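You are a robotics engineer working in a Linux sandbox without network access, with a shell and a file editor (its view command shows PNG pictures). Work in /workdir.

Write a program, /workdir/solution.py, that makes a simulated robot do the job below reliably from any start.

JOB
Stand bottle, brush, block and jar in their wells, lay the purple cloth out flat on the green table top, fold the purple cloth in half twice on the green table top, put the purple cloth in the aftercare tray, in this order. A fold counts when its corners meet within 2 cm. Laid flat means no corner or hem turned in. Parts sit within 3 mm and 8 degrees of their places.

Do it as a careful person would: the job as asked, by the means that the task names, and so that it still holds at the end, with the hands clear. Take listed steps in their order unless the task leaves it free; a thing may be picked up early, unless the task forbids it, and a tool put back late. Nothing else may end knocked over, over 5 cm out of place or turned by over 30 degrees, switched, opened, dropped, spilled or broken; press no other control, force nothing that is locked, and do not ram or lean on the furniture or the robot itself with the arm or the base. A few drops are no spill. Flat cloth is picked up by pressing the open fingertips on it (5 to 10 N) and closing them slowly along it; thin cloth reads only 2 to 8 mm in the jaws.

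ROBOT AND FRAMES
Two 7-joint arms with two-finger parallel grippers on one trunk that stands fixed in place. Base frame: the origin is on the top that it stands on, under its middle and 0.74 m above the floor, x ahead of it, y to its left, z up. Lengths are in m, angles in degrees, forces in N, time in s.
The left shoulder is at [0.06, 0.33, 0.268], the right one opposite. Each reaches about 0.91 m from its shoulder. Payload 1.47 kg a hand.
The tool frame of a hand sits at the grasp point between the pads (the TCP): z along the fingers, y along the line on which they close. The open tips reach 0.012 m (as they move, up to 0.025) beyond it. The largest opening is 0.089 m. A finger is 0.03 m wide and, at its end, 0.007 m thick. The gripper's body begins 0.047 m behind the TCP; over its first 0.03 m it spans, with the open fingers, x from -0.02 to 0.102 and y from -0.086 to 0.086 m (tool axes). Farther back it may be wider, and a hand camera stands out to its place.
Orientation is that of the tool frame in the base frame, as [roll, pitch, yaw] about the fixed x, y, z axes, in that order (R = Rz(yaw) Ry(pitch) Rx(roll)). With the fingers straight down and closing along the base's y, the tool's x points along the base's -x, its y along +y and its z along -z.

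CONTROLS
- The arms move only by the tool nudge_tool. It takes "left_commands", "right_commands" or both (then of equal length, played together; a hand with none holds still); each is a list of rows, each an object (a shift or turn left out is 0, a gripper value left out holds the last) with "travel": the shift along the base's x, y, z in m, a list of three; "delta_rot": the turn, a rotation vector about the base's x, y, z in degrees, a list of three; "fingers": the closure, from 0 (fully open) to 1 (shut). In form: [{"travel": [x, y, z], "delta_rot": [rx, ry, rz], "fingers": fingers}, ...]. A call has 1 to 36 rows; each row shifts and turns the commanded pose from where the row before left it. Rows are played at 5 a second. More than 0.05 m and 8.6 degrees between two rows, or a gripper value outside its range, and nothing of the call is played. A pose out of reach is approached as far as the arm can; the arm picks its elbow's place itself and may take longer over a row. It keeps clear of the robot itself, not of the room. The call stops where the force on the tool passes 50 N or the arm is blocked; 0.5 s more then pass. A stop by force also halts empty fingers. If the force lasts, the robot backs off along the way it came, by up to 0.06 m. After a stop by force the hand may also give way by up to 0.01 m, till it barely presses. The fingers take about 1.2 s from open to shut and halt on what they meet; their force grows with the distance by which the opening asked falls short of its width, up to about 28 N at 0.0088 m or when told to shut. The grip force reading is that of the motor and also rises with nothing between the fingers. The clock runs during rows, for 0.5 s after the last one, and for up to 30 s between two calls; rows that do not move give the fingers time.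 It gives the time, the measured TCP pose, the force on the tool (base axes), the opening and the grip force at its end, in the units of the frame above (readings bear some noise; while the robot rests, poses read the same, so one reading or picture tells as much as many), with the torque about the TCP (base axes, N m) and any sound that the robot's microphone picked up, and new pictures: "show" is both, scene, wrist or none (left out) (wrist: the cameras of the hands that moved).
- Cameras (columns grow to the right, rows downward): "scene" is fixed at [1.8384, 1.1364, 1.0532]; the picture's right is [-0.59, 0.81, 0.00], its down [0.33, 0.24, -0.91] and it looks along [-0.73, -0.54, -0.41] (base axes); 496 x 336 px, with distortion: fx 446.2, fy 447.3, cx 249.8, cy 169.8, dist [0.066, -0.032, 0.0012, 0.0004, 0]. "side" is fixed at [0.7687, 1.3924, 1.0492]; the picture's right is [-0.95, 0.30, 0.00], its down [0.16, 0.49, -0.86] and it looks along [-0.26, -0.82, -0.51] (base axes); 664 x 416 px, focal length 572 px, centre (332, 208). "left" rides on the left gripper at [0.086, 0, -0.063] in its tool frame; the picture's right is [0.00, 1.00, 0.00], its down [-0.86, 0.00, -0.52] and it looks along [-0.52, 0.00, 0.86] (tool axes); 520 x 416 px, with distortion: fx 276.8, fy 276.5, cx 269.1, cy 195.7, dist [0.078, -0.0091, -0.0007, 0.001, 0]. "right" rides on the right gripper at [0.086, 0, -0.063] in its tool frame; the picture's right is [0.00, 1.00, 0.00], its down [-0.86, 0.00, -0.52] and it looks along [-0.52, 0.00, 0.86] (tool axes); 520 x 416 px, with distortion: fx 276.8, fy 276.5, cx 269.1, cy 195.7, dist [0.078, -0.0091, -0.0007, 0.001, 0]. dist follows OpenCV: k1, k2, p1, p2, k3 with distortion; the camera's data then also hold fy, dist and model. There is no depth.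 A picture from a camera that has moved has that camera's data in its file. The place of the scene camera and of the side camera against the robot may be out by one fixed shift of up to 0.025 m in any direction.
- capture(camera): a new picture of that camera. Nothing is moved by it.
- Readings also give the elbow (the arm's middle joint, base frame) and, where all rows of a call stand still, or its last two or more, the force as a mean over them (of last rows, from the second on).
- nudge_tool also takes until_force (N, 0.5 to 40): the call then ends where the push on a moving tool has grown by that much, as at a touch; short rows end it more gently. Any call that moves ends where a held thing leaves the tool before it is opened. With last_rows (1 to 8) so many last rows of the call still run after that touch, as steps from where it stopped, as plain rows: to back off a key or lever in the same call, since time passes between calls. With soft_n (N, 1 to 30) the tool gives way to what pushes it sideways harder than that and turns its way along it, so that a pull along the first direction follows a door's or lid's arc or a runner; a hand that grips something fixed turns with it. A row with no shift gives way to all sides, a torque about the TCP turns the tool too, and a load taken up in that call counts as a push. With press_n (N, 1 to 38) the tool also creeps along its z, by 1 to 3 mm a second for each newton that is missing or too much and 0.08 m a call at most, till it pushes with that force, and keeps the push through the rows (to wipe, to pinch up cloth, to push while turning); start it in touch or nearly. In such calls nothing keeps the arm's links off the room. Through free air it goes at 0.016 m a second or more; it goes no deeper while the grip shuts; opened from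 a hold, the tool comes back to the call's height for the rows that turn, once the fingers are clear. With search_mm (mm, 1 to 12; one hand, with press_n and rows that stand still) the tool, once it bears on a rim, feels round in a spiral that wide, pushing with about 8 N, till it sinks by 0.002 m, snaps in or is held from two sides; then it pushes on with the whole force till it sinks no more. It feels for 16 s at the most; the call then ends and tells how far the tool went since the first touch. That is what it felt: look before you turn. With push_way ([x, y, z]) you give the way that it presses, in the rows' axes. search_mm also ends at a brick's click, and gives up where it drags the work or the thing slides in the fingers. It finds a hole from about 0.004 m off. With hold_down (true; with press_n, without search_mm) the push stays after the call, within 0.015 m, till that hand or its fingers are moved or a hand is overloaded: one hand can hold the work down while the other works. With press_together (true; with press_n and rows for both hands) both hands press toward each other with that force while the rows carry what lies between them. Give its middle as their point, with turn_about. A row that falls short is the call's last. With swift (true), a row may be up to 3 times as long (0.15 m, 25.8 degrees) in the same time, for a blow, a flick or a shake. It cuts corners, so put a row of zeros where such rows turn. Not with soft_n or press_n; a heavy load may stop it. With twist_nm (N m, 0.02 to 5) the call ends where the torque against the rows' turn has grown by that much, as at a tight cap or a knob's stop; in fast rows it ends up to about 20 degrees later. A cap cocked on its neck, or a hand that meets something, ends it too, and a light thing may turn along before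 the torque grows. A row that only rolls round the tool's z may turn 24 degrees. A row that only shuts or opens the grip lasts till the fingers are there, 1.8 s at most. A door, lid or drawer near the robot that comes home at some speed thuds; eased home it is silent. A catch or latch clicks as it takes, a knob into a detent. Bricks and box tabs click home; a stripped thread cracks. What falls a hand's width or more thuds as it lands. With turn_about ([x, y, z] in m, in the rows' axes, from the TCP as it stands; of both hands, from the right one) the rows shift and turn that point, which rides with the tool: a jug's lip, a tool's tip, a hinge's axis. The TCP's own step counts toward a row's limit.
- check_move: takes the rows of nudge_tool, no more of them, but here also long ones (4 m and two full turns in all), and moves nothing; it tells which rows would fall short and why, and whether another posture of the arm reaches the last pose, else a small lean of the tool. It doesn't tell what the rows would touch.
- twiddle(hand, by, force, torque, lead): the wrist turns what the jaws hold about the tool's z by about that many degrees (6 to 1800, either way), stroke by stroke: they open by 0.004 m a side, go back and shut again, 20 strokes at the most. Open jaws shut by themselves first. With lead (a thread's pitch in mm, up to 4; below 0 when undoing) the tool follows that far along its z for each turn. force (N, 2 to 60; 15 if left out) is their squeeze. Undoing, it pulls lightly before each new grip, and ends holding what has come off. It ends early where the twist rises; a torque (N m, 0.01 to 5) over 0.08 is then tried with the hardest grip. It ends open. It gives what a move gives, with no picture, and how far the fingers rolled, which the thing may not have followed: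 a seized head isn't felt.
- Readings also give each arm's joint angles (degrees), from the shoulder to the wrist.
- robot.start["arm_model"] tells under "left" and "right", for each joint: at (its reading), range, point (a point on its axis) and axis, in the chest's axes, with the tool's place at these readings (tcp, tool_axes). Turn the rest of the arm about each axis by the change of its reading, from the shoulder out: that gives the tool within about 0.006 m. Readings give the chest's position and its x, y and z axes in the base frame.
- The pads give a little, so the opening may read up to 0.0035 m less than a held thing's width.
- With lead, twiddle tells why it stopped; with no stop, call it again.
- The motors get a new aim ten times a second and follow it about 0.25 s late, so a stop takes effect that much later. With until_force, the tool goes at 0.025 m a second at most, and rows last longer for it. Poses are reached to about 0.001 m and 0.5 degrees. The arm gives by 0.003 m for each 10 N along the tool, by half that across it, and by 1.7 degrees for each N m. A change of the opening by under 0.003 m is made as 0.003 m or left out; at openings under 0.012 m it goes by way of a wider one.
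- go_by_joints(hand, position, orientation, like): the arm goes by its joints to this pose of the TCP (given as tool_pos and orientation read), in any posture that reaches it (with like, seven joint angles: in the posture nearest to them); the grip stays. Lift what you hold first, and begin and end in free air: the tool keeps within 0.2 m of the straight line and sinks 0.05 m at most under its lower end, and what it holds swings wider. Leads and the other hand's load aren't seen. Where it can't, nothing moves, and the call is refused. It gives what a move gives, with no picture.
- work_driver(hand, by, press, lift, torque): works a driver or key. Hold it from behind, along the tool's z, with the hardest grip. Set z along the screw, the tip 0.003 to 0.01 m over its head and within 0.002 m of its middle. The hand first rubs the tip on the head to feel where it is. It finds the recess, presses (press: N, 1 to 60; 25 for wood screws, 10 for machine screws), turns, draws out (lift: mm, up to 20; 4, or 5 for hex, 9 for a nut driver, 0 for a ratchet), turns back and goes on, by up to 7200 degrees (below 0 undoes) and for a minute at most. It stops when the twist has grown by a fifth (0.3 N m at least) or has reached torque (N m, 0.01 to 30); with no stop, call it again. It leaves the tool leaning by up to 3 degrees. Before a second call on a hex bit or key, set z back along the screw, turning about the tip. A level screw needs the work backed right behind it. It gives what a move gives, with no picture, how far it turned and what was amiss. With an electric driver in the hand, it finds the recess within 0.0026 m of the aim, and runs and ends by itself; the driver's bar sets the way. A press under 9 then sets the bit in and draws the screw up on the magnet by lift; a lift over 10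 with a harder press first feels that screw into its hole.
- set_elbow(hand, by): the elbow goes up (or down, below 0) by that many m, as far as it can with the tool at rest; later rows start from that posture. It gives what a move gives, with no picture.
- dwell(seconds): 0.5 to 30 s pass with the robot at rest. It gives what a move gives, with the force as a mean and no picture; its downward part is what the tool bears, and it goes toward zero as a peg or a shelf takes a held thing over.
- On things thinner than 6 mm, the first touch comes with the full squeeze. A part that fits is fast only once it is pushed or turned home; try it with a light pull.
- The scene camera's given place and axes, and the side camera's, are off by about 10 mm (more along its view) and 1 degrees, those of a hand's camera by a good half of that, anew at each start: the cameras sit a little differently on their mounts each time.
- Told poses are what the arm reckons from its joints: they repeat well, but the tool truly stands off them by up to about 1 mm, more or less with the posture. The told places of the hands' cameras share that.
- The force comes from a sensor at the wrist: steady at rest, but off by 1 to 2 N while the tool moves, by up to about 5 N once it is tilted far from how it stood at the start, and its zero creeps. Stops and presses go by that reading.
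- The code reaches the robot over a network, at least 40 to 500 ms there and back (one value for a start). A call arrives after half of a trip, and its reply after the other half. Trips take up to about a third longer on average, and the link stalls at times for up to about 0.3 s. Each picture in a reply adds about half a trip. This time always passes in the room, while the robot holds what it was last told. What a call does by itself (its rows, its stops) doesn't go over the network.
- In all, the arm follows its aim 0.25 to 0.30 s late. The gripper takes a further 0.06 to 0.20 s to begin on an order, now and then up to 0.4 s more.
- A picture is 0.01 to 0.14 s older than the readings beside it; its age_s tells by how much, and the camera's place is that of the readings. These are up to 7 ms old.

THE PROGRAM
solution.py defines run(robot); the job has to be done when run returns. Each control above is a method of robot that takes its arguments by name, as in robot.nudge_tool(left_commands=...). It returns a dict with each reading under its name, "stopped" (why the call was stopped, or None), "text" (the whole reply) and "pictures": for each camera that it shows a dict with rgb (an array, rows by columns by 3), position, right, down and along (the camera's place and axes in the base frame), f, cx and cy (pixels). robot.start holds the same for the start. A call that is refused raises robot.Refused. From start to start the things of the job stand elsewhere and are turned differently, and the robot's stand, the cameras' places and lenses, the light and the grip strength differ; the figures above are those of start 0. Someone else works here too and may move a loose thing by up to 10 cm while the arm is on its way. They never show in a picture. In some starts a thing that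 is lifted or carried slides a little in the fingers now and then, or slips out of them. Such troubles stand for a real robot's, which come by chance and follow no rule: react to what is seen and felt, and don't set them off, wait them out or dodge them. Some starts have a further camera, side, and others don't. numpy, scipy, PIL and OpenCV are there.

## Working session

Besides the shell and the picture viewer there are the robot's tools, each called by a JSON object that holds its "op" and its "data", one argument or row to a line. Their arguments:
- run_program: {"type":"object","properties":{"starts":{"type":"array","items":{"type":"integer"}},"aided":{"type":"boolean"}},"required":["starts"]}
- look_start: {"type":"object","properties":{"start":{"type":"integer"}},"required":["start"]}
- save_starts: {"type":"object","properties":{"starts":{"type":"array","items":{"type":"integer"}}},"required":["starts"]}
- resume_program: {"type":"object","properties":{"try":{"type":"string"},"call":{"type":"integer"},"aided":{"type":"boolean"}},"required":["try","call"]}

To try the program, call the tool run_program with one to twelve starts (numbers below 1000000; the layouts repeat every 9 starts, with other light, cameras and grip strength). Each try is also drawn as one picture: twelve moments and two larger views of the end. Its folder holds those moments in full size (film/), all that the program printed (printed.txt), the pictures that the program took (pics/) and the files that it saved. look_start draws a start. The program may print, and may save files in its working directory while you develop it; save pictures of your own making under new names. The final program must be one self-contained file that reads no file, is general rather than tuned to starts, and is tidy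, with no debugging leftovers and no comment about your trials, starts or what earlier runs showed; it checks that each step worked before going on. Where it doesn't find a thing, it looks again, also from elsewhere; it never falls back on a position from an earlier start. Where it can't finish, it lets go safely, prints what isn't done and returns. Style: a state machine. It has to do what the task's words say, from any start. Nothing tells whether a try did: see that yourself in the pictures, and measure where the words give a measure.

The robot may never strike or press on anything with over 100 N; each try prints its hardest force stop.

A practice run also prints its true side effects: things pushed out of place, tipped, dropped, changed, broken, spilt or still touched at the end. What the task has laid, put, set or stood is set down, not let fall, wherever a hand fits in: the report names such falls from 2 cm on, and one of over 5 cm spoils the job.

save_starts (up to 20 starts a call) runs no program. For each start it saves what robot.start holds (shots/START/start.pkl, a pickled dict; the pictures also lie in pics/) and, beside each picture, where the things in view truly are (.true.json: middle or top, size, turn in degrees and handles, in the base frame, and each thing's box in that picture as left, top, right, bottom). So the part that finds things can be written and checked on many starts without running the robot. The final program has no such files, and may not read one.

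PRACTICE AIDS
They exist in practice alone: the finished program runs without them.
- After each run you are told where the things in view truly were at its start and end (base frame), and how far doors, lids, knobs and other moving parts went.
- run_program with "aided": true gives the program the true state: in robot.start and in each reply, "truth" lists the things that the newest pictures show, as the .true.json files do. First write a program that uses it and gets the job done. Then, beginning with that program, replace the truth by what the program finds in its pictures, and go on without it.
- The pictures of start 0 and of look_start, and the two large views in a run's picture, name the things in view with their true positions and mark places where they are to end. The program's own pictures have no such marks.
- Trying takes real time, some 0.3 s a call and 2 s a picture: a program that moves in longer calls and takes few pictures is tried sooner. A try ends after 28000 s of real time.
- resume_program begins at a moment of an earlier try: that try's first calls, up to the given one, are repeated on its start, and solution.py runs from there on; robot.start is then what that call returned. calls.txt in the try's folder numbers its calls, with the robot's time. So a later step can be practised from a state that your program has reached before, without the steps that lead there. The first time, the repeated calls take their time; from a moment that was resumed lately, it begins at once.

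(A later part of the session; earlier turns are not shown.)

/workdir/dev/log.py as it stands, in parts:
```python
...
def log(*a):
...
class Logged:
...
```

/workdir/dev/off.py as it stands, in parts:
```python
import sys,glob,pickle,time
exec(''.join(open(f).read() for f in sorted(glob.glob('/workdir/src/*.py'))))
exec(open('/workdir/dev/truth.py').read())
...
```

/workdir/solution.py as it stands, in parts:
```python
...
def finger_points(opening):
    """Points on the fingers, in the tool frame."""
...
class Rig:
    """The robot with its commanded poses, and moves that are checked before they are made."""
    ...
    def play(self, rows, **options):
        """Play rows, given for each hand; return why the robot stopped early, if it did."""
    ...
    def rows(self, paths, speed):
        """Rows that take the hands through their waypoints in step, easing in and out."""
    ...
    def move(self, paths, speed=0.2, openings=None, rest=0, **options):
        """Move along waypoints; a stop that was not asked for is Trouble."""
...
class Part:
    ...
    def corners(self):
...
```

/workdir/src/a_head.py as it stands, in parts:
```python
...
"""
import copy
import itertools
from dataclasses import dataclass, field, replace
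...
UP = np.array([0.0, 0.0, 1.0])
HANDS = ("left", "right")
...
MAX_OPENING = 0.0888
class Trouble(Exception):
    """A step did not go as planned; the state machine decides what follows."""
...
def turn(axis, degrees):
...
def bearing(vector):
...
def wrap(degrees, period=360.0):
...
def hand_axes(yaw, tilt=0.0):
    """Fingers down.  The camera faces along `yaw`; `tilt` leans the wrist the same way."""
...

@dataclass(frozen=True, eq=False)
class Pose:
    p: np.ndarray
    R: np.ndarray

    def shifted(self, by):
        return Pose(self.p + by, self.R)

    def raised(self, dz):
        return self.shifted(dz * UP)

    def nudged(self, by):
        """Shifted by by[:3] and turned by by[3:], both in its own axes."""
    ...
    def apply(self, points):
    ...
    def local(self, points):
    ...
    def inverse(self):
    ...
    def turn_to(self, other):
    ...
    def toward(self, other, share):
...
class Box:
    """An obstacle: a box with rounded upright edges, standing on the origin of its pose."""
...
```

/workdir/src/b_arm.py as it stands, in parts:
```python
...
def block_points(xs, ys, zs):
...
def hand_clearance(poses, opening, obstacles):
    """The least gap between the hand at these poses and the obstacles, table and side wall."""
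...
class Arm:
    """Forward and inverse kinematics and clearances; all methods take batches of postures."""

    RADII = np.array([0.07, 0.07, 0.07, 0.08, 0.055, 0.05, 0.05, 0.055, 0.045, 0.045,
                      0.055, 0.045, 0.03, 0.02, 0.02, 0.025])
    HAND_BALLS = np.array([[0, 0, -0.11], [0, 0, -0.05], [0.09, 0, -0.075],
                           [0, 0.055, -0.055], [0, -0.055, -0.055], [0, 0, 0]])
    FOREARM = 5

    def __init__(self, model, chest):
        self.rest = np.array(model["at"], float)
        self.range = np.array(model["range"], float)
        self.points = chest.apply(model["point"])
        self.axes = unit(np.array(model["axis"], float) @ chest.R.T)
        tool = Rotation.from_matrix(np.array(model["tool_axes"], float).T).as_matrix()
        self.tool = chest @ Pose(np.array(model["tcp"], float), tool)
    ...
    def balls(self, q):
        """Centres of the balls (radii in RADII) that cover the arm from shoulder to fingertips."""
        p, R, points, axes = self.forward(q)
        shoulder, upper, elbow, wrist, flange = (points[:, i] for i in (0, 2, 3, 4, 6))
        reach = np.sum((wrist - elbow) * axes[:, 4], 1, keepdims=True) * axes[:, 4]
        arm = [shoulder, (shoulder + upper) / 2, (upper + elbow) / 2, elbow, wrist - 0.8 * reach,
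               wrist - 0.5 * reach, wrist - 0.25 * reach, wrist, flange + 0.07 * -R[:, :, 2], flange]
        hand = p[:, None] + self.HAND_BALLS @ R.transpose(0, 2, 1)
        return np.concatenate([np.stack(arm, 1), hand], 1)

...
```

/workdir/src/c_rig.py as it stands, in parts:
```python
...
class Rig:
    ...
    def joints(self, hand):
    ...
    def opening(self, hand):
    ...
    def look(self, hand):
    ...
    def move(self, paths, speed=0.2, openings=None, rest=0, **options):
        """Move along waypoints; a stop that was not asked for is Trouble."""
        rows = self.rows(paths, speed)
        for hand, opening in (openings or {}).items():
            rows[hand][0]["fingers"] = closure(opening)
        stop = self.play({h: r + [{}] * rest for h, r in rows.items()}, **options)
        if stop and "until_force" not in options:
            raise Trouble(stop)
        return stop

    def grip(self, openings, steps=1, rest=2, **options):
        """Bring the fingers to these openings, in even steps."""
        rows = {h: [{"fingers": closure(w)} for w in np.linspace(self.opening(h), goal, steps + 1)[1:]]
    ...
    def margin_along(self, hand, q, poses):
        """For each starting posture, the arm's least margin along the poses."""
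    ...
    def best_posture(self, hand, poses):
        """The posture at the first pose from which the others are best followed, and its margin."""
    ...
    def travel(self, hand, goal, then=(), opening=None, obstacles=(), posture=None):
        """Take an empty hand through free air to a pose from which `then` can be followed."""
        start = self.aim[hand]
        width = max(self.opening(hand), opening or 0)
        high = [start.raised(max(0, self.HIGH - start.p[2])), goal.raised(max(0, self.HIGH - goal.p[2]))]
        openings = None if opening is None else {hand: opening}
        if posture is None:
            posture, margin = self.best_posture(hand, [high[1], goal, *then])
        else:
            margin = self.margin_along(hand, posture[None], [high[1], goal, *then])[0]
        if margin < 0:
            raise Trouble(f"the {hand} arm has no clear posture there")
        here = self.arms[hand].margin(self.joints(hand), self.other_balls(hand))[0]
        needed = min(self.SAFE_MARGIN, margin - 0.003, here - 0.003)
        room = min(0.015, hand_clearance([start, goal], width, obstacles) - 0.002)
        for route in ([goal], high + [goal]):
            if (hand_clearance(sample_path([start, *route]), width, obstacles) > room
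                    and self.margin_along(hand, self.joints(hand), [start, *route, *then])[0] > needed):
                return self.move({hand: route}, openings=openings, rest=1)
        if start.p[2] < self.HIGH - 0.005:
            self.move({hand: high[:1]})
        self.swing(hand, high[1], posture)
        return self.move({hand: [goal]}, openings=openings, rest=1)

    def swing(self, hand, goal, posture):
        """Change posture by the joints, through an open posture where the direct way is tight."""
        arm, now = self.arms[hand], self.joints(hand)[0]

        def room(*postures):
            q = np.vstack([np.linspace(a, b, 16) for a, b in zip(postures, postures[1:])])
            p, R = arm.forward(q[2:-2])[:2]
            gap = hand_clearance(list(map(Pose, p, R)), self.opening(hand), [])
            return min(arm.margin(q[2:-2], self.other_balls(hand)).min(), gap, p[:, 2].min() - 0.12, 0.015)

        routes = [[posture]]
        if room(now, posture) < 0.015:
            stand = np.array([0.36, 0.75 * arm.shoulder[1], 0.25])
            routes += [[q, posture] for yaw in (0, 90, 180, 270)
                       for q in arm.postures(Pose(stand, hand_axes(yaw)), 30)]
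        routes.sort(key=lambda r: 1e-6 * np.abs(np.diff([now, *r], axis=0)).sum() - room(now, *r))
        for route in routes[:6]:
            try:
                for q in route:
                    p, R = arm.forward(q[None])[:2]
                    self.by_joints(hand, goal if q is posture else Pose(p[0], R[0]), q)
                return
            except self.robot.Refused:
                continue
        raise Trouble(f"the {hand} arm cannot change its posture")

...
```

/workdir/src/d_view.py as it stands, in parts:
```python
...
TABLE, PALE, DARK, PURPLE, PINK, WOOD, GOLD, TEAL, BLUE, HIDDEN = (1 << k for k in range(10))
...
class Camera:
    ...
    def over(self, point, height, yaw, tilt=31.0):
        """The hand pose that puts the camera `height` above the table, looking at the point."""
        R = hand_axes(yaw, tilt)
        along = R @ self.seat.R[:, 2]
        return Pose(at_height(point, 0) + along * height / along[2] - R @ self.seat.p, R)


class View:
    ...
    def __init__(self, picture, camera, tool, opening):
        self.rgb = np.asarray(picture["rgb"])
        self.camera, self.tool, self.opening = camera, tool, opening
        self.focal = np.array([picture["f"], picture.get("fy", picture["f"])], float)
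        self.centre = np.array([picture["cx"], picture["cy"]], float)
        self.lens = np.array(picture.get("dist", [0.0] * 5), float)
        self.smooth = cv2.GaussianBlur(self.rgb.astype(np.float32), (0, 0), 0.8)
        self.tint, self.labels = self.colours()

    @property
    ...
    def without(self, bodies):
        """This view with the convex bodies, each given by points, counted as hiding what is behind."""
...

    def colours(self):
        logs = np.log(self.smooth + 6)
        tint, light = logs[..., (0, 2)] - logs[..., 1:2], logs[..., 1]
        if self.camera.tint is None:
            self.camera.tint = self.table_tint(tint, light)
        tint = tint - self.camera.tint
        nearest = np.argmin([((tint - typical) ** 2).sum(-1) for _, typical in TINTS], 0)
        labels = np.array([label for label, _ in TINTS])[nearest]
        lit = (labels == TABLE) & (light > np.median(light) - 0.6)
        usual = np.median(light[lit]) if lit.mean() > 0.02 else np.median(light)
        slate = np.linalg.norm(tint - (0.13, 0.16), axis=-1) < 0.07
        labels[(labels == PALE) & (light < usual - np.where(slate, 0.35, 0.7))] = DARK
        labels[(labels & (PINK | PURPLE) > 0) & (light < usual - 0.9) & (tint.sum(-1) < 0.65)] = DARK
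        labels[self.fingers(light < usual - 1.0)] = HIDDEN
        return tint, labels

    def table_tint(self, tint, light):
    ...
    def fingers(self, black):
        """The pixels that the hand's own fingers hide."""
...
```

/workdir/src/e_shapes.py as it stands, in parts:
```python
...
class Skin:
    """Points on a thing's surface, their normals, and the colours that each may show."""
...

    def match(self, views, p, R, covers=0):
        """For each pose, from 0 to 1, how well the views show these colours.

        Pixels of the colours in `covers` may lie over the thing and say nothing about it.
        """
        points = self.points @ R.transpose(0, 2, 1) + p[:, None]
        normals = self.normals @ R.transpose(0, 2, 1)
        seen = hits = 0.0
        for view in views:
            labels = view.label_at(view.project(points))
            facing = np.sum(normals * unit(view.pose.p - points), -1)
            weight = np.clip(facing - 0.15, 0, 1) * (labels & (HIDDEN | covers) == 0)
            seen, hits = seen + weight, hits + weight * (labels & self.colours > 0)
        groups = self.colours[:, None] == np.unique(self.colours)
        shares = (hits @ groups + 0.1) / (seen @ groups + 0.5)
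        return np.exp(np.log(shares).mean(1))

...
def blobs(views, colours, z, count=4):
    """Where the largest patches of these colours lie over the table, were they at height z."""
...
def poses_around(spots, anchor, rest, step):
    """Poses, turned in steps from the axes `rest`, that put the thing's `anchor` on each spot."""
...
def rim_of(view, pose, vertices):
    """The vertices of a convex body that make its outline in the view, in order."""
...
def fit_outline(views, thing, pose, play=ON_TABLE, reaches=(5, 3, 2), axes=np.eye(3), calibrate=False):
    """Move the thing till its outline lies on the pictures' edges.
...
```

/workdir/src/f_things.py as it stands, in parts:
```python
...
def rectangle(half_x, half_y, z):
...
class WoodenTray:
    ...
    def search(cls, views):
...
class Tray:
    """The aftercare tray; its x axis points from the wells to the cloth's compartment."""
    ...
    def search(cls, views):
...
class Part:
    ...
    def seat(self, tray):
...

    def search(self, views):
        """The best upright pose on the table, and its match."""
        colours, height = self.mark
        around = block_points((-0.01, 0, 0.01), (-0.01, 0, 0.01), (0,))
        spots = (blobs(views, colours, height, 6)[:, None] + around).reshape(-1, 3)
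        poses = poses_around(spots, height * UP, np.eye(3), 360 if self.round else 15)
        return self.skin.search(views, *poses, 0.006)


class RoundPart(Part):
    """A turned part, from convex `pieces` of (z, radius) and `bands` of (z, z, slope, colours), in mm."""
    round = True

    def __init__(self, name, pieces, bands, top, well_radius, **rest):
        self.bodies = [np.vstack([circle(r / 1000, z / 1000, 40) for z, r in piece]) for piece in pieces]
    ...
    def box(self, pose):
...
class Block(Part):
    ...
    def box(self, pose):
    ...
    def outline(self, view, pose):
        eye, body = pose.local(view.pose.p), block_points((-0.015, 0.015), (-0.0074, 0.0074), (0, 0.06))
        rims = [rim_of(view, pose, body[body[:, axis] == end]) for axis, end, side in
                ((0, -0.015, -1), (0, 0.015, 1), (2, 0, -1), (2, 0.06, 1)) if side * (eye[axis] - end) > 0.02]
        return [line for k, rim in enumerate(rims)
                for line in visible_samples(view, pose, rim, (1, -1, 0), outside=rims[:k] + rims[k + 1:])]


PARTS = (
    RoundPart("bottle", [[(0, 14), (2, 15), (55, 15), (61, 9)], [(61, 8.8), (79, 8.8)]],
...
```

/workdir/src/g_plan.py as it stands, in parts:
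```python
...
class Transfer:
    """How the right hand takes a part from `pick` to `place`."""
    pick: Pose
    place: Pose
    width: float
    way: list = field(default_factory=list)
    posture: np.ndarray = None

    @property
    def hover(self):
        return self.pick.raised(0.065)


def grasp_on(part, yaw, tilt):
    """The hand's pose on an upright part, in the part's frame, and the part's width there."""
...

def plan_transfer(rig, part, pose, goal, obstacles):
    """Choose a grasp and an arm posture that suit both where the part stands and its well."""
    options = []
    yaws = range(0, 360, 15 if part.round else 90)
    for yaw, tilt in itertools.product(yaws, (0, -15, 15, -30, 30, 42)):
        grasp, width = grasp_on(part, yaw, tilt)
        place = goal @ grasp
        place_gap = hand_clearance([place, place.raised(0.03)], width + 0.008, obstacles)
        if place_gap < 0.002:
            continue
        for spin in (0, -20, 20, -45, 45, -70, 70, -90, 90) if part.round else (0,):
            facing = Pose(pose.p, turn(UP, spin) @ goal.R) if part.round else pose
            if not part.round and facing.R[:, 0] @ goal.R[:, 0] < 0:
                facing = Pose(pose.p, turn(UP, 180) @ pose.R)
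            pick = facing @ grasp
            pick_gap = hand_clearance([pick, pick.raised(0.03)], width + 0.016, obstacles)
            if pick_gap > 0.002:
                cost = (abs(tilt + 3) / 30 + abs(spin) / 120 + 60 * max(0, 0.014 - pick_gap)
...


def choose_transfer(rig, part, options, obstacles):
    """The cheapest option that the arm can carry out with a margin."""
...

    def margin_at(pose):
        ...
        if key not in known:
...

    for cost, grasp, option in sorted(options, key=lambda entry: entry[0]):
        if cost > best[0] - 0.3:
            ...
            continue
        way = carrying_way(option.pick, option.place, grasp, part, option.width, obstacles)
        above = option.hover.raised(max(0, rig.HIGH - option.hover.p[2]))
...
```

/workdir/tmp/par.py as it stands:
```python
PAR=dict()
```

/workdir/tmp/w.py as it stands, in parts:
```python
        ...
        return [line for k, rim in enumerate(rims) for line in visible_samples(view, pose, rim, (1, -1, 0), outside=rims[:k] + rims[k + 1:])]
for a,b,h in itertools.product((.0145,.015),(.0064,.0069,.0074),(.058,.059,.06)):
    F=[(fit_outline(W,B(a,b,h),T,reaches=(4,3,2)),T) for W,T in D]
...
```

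```bash
cd /workdir && sed -i 's/itertools.product((.0145,.015),(.0064,.0069,.0074),(.058,.059,.06))/itertools.product((.0147,.015),(.0077,.008,.0083),(.0585,.0593,.06))/' tmp/w.py && python3 tmp/w.py
```

```text
0.0147 0.0077 0.0585 0.859 [ 0.3  0.5 -0.7  0.6 -0.3 -0.3 -0.2 -0.4  0.2]
0.0147 0.0077 0.0593 0.809 [ 0.5  0.5 -1.2  0.6 -0.2 -0.1 -0.2 -0.3  0.3]
0.0147 0.0077 0.06 0.773 [ 0.9  0.6 -1.3  0.8 -0.2  0.1 -0.1 -0.2  0.4]
0.0147 0.008 0.0585 0.870 [ 0.2  0.6 -0.6  0.6 -0.2 -0.2 -0.  -0.5  0.3]
0.0147 0.008 0.0593 0.824 [ 0.6  0.7 -1.   0.7 -0.2 -0.  -0.  -0.4  0.3]
0.0147 0.008 0.06 0.762 [ 1.1  0.8 -1.3  0.9 -0.3 -0.2 -0.2 -0.3  0.2]
0.0147 0.0083 0.0585 0.861 [ 0.1  0.1 -0.5  0.3 -0.4 -0.1  0.1 -0.5  0.3]
0.0147 0.0083 0.0593 0.818 [ 0.6 -0.3 -0.9  0.3 -0.2 -0.1  0.1 -0.3  0.2]
0.0147 0.0083 0.06 0.748 [ 1.  -0.7 -1.3 -0.1 -0.2 -0.2 -0.  -0.3  0.2]
0.015 0.0077 0.0585 0.848 [ 0.3  0.5 -0.9  0.5 -0.3 -0.3 -0.1 -0.4  0.2]
0.015 0.0077 0.0593 0.792 [ 0.5  0.5 -1.3  0.6 -0.1 -0.  -0.2 -0.3  0.3]
0.015 0.0077 0.06 0.732 [ 0.9  0.6 -1.4  0.7 -0.1  0.  -0.2 -0.2  0.4]
0.015 0.008 0.0585 0.862 [ 0.2  0.6 -0.6  0.6 -0.2 -0.2 -0.  -0.5  0.2]
0.015 0.008 0.0593 0.809 [ 0.7  0.4 -1.   0.7 -0.  -0.1 -0.1 -0.3  0.3]
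0.015 0.008 0.06 0.729 [ 1.1  0.8 -1.3  0.9 -0.2 -0.2 -0.1 -0.3  0.2]
0.015 0.0083 0.0585 0.857 [ 0.1  0.1 -0.5  0.3 -0.3 -0.1  0.1 -0.5  0.2]
0.015 0.0083 0.0593 0.795 [ 0.6  0.5 -0.9  0.4 -0.1 -0.   0.  -0.2  0.3]
0.015 0.0083 0.06 0.718 [ 1.   0.1 -1.3  0.5 -0.  -0.2 -0.1 -0.2  0.1]
```

```bash
cd /workdir && python3 - <<'P'
def sub(p,*pairs):
    p='/workdir/src/'+p;s=open(p).read()
    for a,b in pairs:
        assert a in s,(p,a)
        s=s.replace(a,b)
    open(p,'w').write(s)
open('/workdir/dev/sub.py','w').write('''def sub(p,*pairs):
    p='/workdir/src/'+p;s=open(p).read()
    for a,b in pairs:
        assert s.count(a)==1,(p,s.count(a),a)
        s=s.replace(a,b)
    open(p,'w').write(s)
def between(p,a,b,new):
    p='/workdir/src/'+p;s=open(p).read();i=s.index(a);j=len(s) if b is None else s.index(b,i)
    open(p,'w').write(s[:i]+new+s[j:])
''')
sub('b_arm.py',('''    RADII = np.array([0.07, 0.07, 0.07, 0.08, 0.055, 0.05, 0.05, 0.055, 0.045, 0.045,
''','''    RADII = np.array([0.07, 0.07, 0.07, 0.08, 0.05, 0.055, 0.05, 0.05, 0.055, 0.045, 0.045, 0.045,
'''),("FOREARM = 5","FOREARM = 6"),
('''        arm = [shoulder, (shoulder + upper) / 2, (upper + elbow) / 2, elbow, wrist - 0.8 * reach,
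               wrist - 0.5 * reach, wrist - 0.25 * reach, wrist, flange + 0.07 * -R[:, :, 2], flange]
''','''        arm = [shoulder, (shoulder + upper) / 2, (upper + elbow) / 2, elbow, elbow - 0.075 * axes[:, 3],
               wrist - 0.8 * reach, wrist - 0.5 * reach, wrist - 0.25 * reach, wrist,
               wrist + 0.05 * axes[:, 5], flange - 0.07 * R[:, :, 2], flange]
'''))
sub('c_rig.py',('''        if stop and "until_force" not in options:
            raise Trouble(stop)
        return stop
''','''        if stop and "until_force" not in options:
            raise Trouble(stop)
        if not stop and any(np.linalg.norm(self.pose(h).p - path[-1].p) > 0.012 for h, path in paths.items()):
            raise Trouble("the arm fell short")
        return stop
'''),
('''        for route in ([goal], high + [goal]):
''','''        halfway = high[0].toward(high[1], 0.5)
        other_way = Pose(halfway.p, turn(UP, 180) @ halfway.R)
        for route in ([goal], high + [goal], [high[0], other_way, high[1], goal]):
'''),
('''    def swing(self''','''    def look_at(self, hand, point, height, yaws=(180, 150, 210, 120, 240, 90, 270), obstacles=()):
        """Look down on a point, from the first of the yaws that the arm can take with ease."""
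        poses = [self.cameras[hand].over(point, height, yaw, tilt) for yaw in yaws for tilt in (20, 5)]
        poses = [pose for pose in poses if hand_clearance([pose], MAX_OPENING, obstacles) > 0.02]
        now = self.joints(hand)
        for pose in poses:
            if self.margin_along(hand, now, [self.aim[hand].raised(0.01), pose])[0] > self.SAFE_MARGIN:
                break
        else:
            pose = max(poses, key=lambda p: min(self.best_posture(hand, [p, p])[1], self.SAFE_MARGIN))
        self.travel(hand, pose, opening=MAX_OPENING, obstacles=obstacles)
        if self.opening(hand) < MAX_OPENING - 0.002:
            self.grip({hand: MAX_OPENING})
        return self.look(hand)

    def swing(self'''))
sub('d_view.py',('''        """The hand pose that puts the camera `height` above the table, looking at the point."""
        R = hand_axes(yaw, tilt)
        along = R @ self.seat.R[:, 2]
''','''        """The hand pose that shows the point clear of the fingers, from `height` above the table."""
        R = hand_axes(yaw, tilt)
        along = R @ self.seat.R @ (0, -0.17, 1)
'''),
('''        self.tint, self.labels = self.colours()
''','''        self.tint, self.colour, fingers = self.colours()
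        self.labels = np.where(fingers, HIDDEN, self.colour)
'''),
('''        labels[self.fingers(light < usual - 1.0)] = HIDDEN
        return tint, labels
''','''        return tint, labels, self.fingers(light < usual - 1.0)
'''),
('''    def colours(self):''','''    def between_fingers(self):
        """This view for a thing in the hand, which the fingers do not hide."""
        view = copy.copy(self)
        view.labels = self.colour
        return view

    def colours(self):'''))
sub('f_things.py',('''        eye, body = pose.local(view.pose.p), block_points((-0.015, 0.015), (-0.0074, 0.0074), (0, 0.06))
        rims = [rim_of(view, pose, body[body[:, axis] == end]) for axis, end, side in
                ((0, -0.015, -1), (0, 0.015, 1), (2, 0, -1), (2, 0.06, 1)) if side * (eye[axis] - end) > 0.02]
''','''        eye, xs, zs = pose.local(view.pose.p), (-0.0148, 0.0148), (0.0015, 0.0582)
        body = block_points(xs, (-0.008, 0.008), zs)
        rims = [rim_of(view, pose, body[body[:, axis] == end]) for axis, ends in ((0, xs), (2, zs))
                for end, side in zip(ends, (-1, 1)) if side * (eye[axis] - end) > 0.02]
'''),
('''    def search(self, views):
        """The best upright pose on the table, and its match."""
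        colours, height = self.mark
        around = block_points((-0.01, 0, 0.01), (-0.01, 0, 0.01), (0,))
        spots = (blobs(views, colours, height, 6)[:, None] + around).reshape(-1, 3)
        poses = poses_around(spots, height * UP, np.eye(3), 360 if self.round else 15)
        return self.skin.search(views, *poses, 0.006)
''','''    def search(self, views):
        """The best pose on the table, standing or lying, and its match."""
        colours, along = self.mark
        around = block_points((-0.01, 0, 0.01), (-0.01, 0, 0.01), (0,))
        rests = [(np.eye(3), along, 0.0), (turn((1, 0, 0), 90), self.size[1] / 2, 0.05)]
        rests += [] if self.round else [(turn((0, 1, 0), 90), self.size[0] / 2, 0.05)]
        found = []
        for rest, height, doubt in rests:
            spots = (blobs(views, colours, height, 6)[:, None] + around).reshape(-1, 3)
            step = 360 if self.round and not doubt else 15
            pose, match = self.skin.search(views, *poses_around(spots, along * UP, rest, step), 0.006)
            found.append((pose, match - doubt))
        return max(found, key=lambda entry: entry[1])
'''))
P
sed -n 1,200p runs/049_start1/log.txt | cut -c1-200 | head -30
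```

```text
  #1 capture left survey
  #2 capture right survey
  #3 3s nudge  l p[0.3695, 0.17, 0.3214] F[0.5, 0.0, -1.2] w0.0889 q[16, -1, 4, 102, 11, 108, -160]  
  #4 capture left survey
  #5 10s go_by  l p[0.3599, 0.2478, 0.2501] F[-0.3, 0.1, 0.2] w0.0889 q[-94, -55, 66, 122, -132, -88, 137]  
  #6 17s go_by  l p[0.3298, 0.2059, 0.2411] F[-1.0, 1.4, 0.0] w0.0889 q[0, 7, 42, 115, 160, -75, -40]  
  #7 18s nudge  l p[0.3299, 0.2058, 0.241] F[-0.5, 1.4, 0.1] w0.0889 q[0, 7, 42, 115, 160, -75, -40]  
  #8 capture left survey
  #9 21s go_by  l p[0.4271, 0.1996, 0.2299] F[-0.4, 0.2, -0.1] w0.0889 q[-41, 28, 82, 107, 146, -69, -128]  
  #10 22s nudge  l p[0.4271, 0.2006, 0.2293] F[-0.1, 0.1, 0.2] w0.0889 q[-41, 28, 82, 107, 146, -69, -128]  
  #11 capture left survey
  #12 25s go_by  r p[0.37, -0.2002, 0.3216] F[0.2, 0.5, 0.1] w0.0889 q[-104, -77, 57, 96, 45, 145, 132]  
  #13 26s nudge  r p[0.37, -0.2, 0.3215] F[-0.4, 0.1, -0.3] w0.0889 q[-104, -76, 57, 95, 45, 146, 132]  
  #14 capture right survey
  #15 34s go_by  r p[0.3596, -0.2472, 0.25] F[0.3, 0.3, 0.3] w0.0889 q[-94, -54, 66, 122, -132, -88, 138]  
  #16 38s go_by  r p[0.3197, -0.2243, 0.2369] F[-0.3, 0.5, 0.3] w0.0889 q[-3, -34, 35, 142, -4, 78, 117]  
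  #17 39s nudge  r p[0.32, -0.2245, 0.2369] F[0.1, 0.9, -0.1] w0.0889 q[-3, -33, 35, 142, -4, 78, 117]  
  #18 capture right survey
  #19 43s nudge  r p[0.428, -0.2806, 0.2436] F[0.2, 0.2, -0.1] w0.0889 q[10, -16, -2, 129, 0, 71, 8]  
  #20 capture right survey
  #21 46s nudge  r p[0.3216, -0.2049, 0.2022] F[0.3, 0.6, -0.4] w0.0889 q[27, -28, 3, 147, -5, 69, -38]  
  #22 capture right survey
```

```bash
cd /workdir && python3 - <<'P'
exec(open('/workdir/dev/sub.py').read())
sub('g_plan.py',('''    width: float
    way''','''    grasp: Pose
    width: float
    way'''))
between('g_plan.py','def plan_transfer','def choose_transfer','''def stands(pose):
    return pose.R[2, 2] > 0.9


def facings(part, pose, goal, yaw):
    """Poses that look the same as the part's, and what turning the part from each would cost."""
    if not part.round:
        flips = [Pose(0 * UP, np.eye(3)), Pose(part.size[2] * UP, turn((1, 0, 0), 180))]
        alike = [pose @ flip @ Pose(0 * UP, turn(UP, spin)) for flip in flips for spin in (0, 180)]
        return [(facing, np.linalg.norm(facing.turn_to(goal)) / 120) for facing in alike]
    if stands(pose):
        return [(Pose(pose.p, turn(UP, spin) @ goal.R), abs(spin) / 120)
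                for spin in (0, -20, 20, -45, 45, -70, 70, -90, 90)]
    alike = [Pose(pose.p, pose.R @ turn(UP, side - yaw)) for side in (-90, 90)]
    return [(facing, np.linalg.norm(facing.turn_to(goal)) / 120) for facing in alike]


def plan_transfer(rig, part, pose, goal, obstacles):
    """Choose a grasp and an arm posture that suit both where the part is and its well."""
    def gap(at, opening):
        return hand_clearance([at, at.raised(0.03)], opening, obstacles)

    options = []
    tilts = (0, -15, 15, -30, 30, 42) if stands(pose) else (-42, -35, 48, 55)
    for yaw, tilt in itertools.product(range(0, 360, 15 if part.round else 90), tilts):
        grasp, width = grasp_on(part, yaw, tilt)
        place_gap = gap(goal @ grasp, width + 0.008)
        for facing, effort in facings(part, pose, goal, yaw) if place_gap > 0.002 else ():
            pick = facing @ grasp
            if pick.R[2, 2] > -0.5 or abs(pick.R[2, 1]) > 0.2:
                continue
            pick = pick.raised(max(0, 0.002 - pick.apply(finger_points(width))[:, 2].min()))
            pick_gap, held = gap(pick, width + 0.016), facing.inverse() @ pick
            if pick_gap > 0.002:
                cost = (abs(tilt + 3) / 30 + effort + 60 * max(0, 0.014 - pick_gap)
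                        + 150 * max(0, 0.012 - place_gap) + abs(wrap(yaw - 240)) / 400)
                options.append((cost, Transfer(pick, goal @ held, held, width)))
    return choose_transfer(rig, part, options, obstacles)


''')
sub('g_plan.py',("for cost, grasp, option in sorted","for cost, option in sorted"),("option.place, grasp, part","option.place, option.grasp, part"),
("return self.pick.raised(0.065)","return self.pick.raised(max(0.065, 0.115 - self.pick.p[2]))"))
P
cat > src/m_job.py <<'P'
# ---------------------------------------------------------------- the job

class State(enum.Enum):
    SURVEY = enum.auto()
    FIND_PARTS = enum.auto()
    REACH_PART = enum.auto()
    GRIP_PART = enum.auto()
    CARRY_PART = enum.auto()
    SEAT_PART = enum.auto()
    CHECK_PART = enum.auto()
    FIND_CLOTH = enum.auto()
    FINISH = enum.auto()
    DONE = enum.auto()


class Scene:
    """Where the trays and the parts were last seen."""

    def __init__(self):
        self.tray = self.board = None
        self.loose = {}
        self.seated = set()

    def parts(self):
        return {**self.loose, **{part: part.seat(self.tray) for part in self.seated}}

    def obstacles(self, but=None):
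        trays = [Box(pose, thing.size) for thing, pose in ((Tray, self.tray), (WoodenTray, self.board)) if pose]
        return trays + [part.box(pose) for part, pose in self.parts().items() if part is not but]

    def clear_of_parts(self, views, but=None, also=()):
        bodies = [pose.apply(part.corners) for part, pose in self.parts().items() if part is not but]
        return [view.without(bodies + list(also)) for view in views]

    def update_tray(self, views, also=()):
        """Refit the aftercare tray, or find it anew; say whether it was seen."""
        fit = self.tray and fit_outline(self.clear_of_parts(views, also=also), Tray, self.tray, reaches=(10, 6, 3, 2))
        if not (fit and fit.support > 0.55 and fit.count > 60):
            pose, match = Tray.search(views)
            fit = match > 0.5 and fit_outline(views, Tray, pose, reaches=(12, 8, 5, 3, 2))
            if not (fit and fit.support > 0.6 and fit.count > 120):
                return False
        self.tray = fit.pose
        return True

    def update_board(self, views):
        pose, match = WoodenTray.search(views)
        fit = match > 0.7 and fit_outline(views, WoodenTray, pose, reaches=(10, 6, 3, 2))
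        if fit and fit.support > 0.75 and fit.count > 80:
            self.board = fit.pose

    def sits_in_well(self, views, part):
        """Whether the views show the part standing on the floor of its well."""
        seat = part.seat(self.tray)
        insert = [seat.apply(rectangle(0.04, 0.04, Tray.insert_top - Tray.floor))]
        fit = fit_outline(views, Above(part, Tray.insert_top), seat, (0.002, 0.002, 0.003, 0, 0, 2), (4, 3, 2))
        return fit.support > 0.5 and np.linalg.norm(fit.pose.p - seat.p) < 0.004

    def find_part(self, views, part):
        """Look for a loose part; note and return its pose if it is seen."""
        pose, match = part.search(views)
        fit = match > 0.5 and fit_outline(views, part, pose, reaches=(6, 4, 3, 2))
        if fit and fit.support > 0.5:
            self.loose[part] = fit.pose
            return fit.pose
        return None


class Job:
    """The state machine.  Each state's method does its step and returns the next state."""

    def __init__(self, robot):
        self.rig, self.scene = Rig(robot), Scene()
        self.visits = collections.Counter()
        self.transfer = None

    def run(self):
        state = State.SURVEY
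        while state is not State.DONE:
            state = self.step(state)

    def step(self, state):
        self.visits[state] += 1
        if self.visits[state] > 14:
            return State.FINISH
        try:
            return getattr(self, state.name.lower())()
        except (Trouble, self.rig.robot.Refused) as trouble:
            print(f"{state.name}: {trouble}")
            if state is State.FINISH:
                return State.DONE
            self.let_go()
            return State.SURVEY if state is State.SURVEY else State.FIND_PARTS

    def let_go(self):
        rig = self.rig
        for hand in HANDS:
            if rig.aim[hand].p[2] < rig.HIGH:
                rig.grip({hand: min(rig.opening(hand) + 0.012, MAX_OPENING)})
                rig.play(rig.rows({hand: [rig.aim[hand].raised(0.1)]}, 0.1))

    @property
    def part(self):
        return next((part for part in PARTS if part not in self.scene.seated), None)

    # ------------------------------------------------------------ looking round

    def survey(self):
        """Look at the table from several sides, to find the trays and the cameras' true places."""
        rig, scene = self.rig, self.scene
        for hand, thing, point in (("left", WoodenTray, (0.32, 0.2)), ("right", Tray, (0.32, -0.27))):
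            views = [rig.look_at(hand, point, 0.42, (0, 30, -30, 60, -60)),
                     rig.look_at(hand, point, 0.34)]
            pose, match = thing.search(views)
            fit = match > 0.6 and fit_outline(views, thing, pose, reaches=(24, 16, 10, 6, 4, 3, 2), calibrate=True)
            if not (fit and fit.support > 0.85):
                rig.cameras[hand].mount = np.zeros(6)
                raise Trouble(f"the {hand} camera's pictures of the tray do not agree")
            if thing is Tray:
                scene.tray = fit.pose
            else:
                scene.board = fit.pose
        for part in PARTS:
            scene.find_part(views, part)
        return State.REACH_PART if len(scene.loose) == len(PARTS) else State.FIND_PARTS

    def find_parts(self):
        """Look for the tray and every part, from more places as long as one is missing."""
        rig, scene = self.rig, self.scene
        views = []
        for point, height, yaws in (((0.33, -0.25), 0.36, (180, 210, 150)), ((0.3, -0.2), 0.34, (270, 240, 90)),
                                    ((0.3, -0.05), 0.36, (180, 150, 210)), ((0.3, -0.33), 0.3, (240, 210, 180))):
            views.append(rig.look_at("right", point, height, yaws))
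            if len(views) < 2 or not scene.update_tray(views):
                continue
            scene.seated = {part for part in PARTS if scene.sits_in_well(views, part)}
            scene.loose = {}
            if all([scene.find_part(views, part) for part in PARTS if part not in scene.seated]):
                break
        if self.part is None:
            return State.FIND_CLOTH
        if self.part not in scene.loose:
            raise Trouble(f"the {self.part.name} is not to be seen")
        return State.REACH_PART

    # ------------------------------------------------------------ the parts

    def reach_part(self):
        """Hover over the part and make sure that it, and what is near it, still stand there."""
        rig, scene, part = self.rig, self.scene, self.part
        before = dict(scene.loose)
        plan = plan_transfer(rig, part, before[part], part.seat(scene.tray), scene.obstacles(part))
        rig.travel("right", plan.hover, [plan.pick, *plan.way, plan.place, plan.place.raised(0.1)],
                   0.08, scene.obstacles(), plan.posture)
        views = [rig.look("right")]
        if not scene.find_part(views, part):
            raise Trouble(f"the {part.name} is not where it was")
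        shift = scene.loose[part].apply(part.corners.mean(0)) - before[part].apply(part.corners.mean(0))
        if np.linalg.norm(shift) > 0.005:
            return State.REACH_PART
        self.transfer = replace(plan, pick=plan.pick.shifted(shift))
        return State.GRIP_PART

    def grip_part(self):
        rig, part, plan = self.rig, self.part, self.transfer
        rig.move({"right": [plan.hover]}, openings={"right": plan.width + 0.016}, rest=2)
        if rig.move({"right": [plan.pick]}, 0.025, rest=1, until_force=6):
            raise Trouble(f"the fingers met something on the way to the {part.name}")
        rig.grip({"right": plan.width - 0.012}, steps=3)
        if abs(rig.opening("right") - plan.width) > 0.005:
            raise Trouble(f"the fingers did not close on the {part.name}")
        del self.scene.loose[part]
        return State.CARRY_PART

    def carry_part(self):
        rig, plan = self.rig, self.transfer
        rig.move({"right": plan.way[:1]}, 0.1)
        rig.move({"right": [*plan.way[1:], plan.place.raised(0.032)]}, 0.15, rest=2)
        return State.SEAT_PART

    def seat_part(self):
        """Line the part up with its well by a picture that shows both, and lower it in."""
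        rig, scene, part, plan = self.rig, self.scene, self.part, self.transfer
        view = rig.look("right")
        held = fit_outline([view.between_fingers()], part, view.tool @ plan.grasp.inverse(),
                           (0.002, 0.0007, 0.005, 0, 2, 0), (16, 10, 6, 4, 2), hand_axes(bearing(view.tool.R[:, 1]) - 90))
        before = scene.tray
        if not scene.update_tray([view], [held.pose.apply(part.corners)]):
            raise Trouble("the tray is not where it was")
        seat = part.seat(scene.tray)
        print('held', held.support, view.tool.local(held.pose.p) - plan.grasp.inverse().p, held.pose.R[:, 2], 'tray', seat.p - part.seat(before).p)
        place = Pose(view.tool.p + seat.p - held.pose.p, scene.tray.R @ before.R.T @ plan.place.R)
        rig.move({"right": [place.raised(0.028)]}, 0.05, rest=1)
        rig.move({"right": [place.raised(-0.004)]}, 0.02, until_force=5)
        if rig.pose("right").p[2] > place.p[2] + 0.006:
            rig.play({"right": [{}] * 5}, press_n=6, search_mm=4, push_way=[0, 0, -1])
        if rig.pose("right").p[2] > place.p[2] + 0.006:
            rig.move({"right": [place.raised(0.032)]}, 0.05, rest=2)
            return State.SEAT_PART
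        rig.grip({"right": plan.width + 0.008})
        rig.move({"right": [rig.aim["right"].raised(0.07)]}, 0.1, rest=1)
        return State.CHECK_PART

    def check_part(self):
        scene, part = self.scene, self.part
        views = [self.rig.look("right")]
        if not (scene.update_tray(views, [part.seat(scene.tray).apply(part.corners)]) and scene.sits_in_well(views, part)):
            return State.FIND_PARTS
        scene.seated.add(part)
        return State.REACH_PART if self.part in scene.loose else State.FIND_PARTS

    def find_cloth(self):
        return State.FINISH

    def finish(self):
        return State.DONE


def run(robot):
    Job(robot).run()
P
python3 - <<'P'
exec(open('/workdir/dev/sub.py').read())
sub('a_head.py',("import copy\n","import collections\nimport copy\nimport enum\n"))
sub('m_job.py',('''        insert = [seat.apply(rectangle(0.04, 0.04, Tray.insert_top - Tray.floor))]
        fit = fit_outline(views, Above(part, Tray.insert_top), seat,''','''        fit = fit_outline(views, Sunk(part), seat,'''),
('''        return fit.support > 0.5 and np.linalg.norm(fit.pose.p - seat.p) < 0.004''','''        match = part.skin.above(Tray.insert_top).match(views, seat.p[None], seat.R[None])[0]
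        print('sits', part.name, round(fit.support, 2), round(match, 2), (fit.pose.p - seat.p).round(4))
        return match > 0.4 and fit.support > 0.4 and np.linalg.norm(fit.pose.p - seat.p) < 0.004'''))
sub('e_shapes.py',('''    def match(self''','''    def above(self, z):
        keep = self.points[:, 2] > z
        return Skin(self.points[keep], self.normals[keep], self.colours[keep])

    def match(self'''))
sub('f_things.py',('''PARTS = (''','''@dataclass(frozen=True, eq=False)
class Sunk:
    """A part in its well: only what stands above the insert has an outline."""
    part: Part

    def outline(self, view, pose):
        return [(points[high], pixels[high], normals[high], contrast)
                for points, pixels, normals, contrast in self.part.outline(view, pose)
                for high in [points[:, 2] > Tray.insert_top] if high.any()]


PARTS = ('''))
P
cat > dev/trace.py <<'P'
# dev wrapper: logs states, prints and calls into log.txt
import builtins,traceback
np.set_printoptions(precision=4,suppress=True,linewidth=200)
def print(*a,**k):
    log('>',*a);builtins.print(*a,**k)
_step=Job.step
def step(self,state):
    self.rig.robot.tag=state.name;t=time.process_time()
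    log('STATE',state.name,self.rig.reading.get('time_s'))
    if state.name in PAR.get('stop',()): return State.DONE
    r=_step(self,state)
    if time.process_time()-t>3: log('  cpu %.1f'%(time.process_time()-t))
    pickle.dump((self.scene.__dict__|{'loose':{p.name:v for p,v in self.scene.loose.items()},'seated':[p.name for p in self.scene.seated]},{h:c.__dict__ for h,c in self.rig.cameras.items()},self.rig.robot.n,r.name) if 0 else 0,open('state.pkl','wb'))
    return r
Job.step=step
def run(robot):
    try: Job(Logged(robot)).run()
    except Exception: log(traceback.format_exc());raise
P
cat > dev/j.sh <<'P'
#!/bin/bash
cd /workdir; echo "PAR=dict($1)" > tmp/par.py; shift; python3 dev/build.py tmp/par.py dev/log.py dev/truth.py dev/trace.py "$@"; python3 -c "import ast;ast.parse(open('solution.py').read())"
P
chmod +x dev/j.sh; dev/j.sh ""; python3 -m pyflakes --version 2>&1 | head -1
```

```text
python3.13: No module named pyflakes
```

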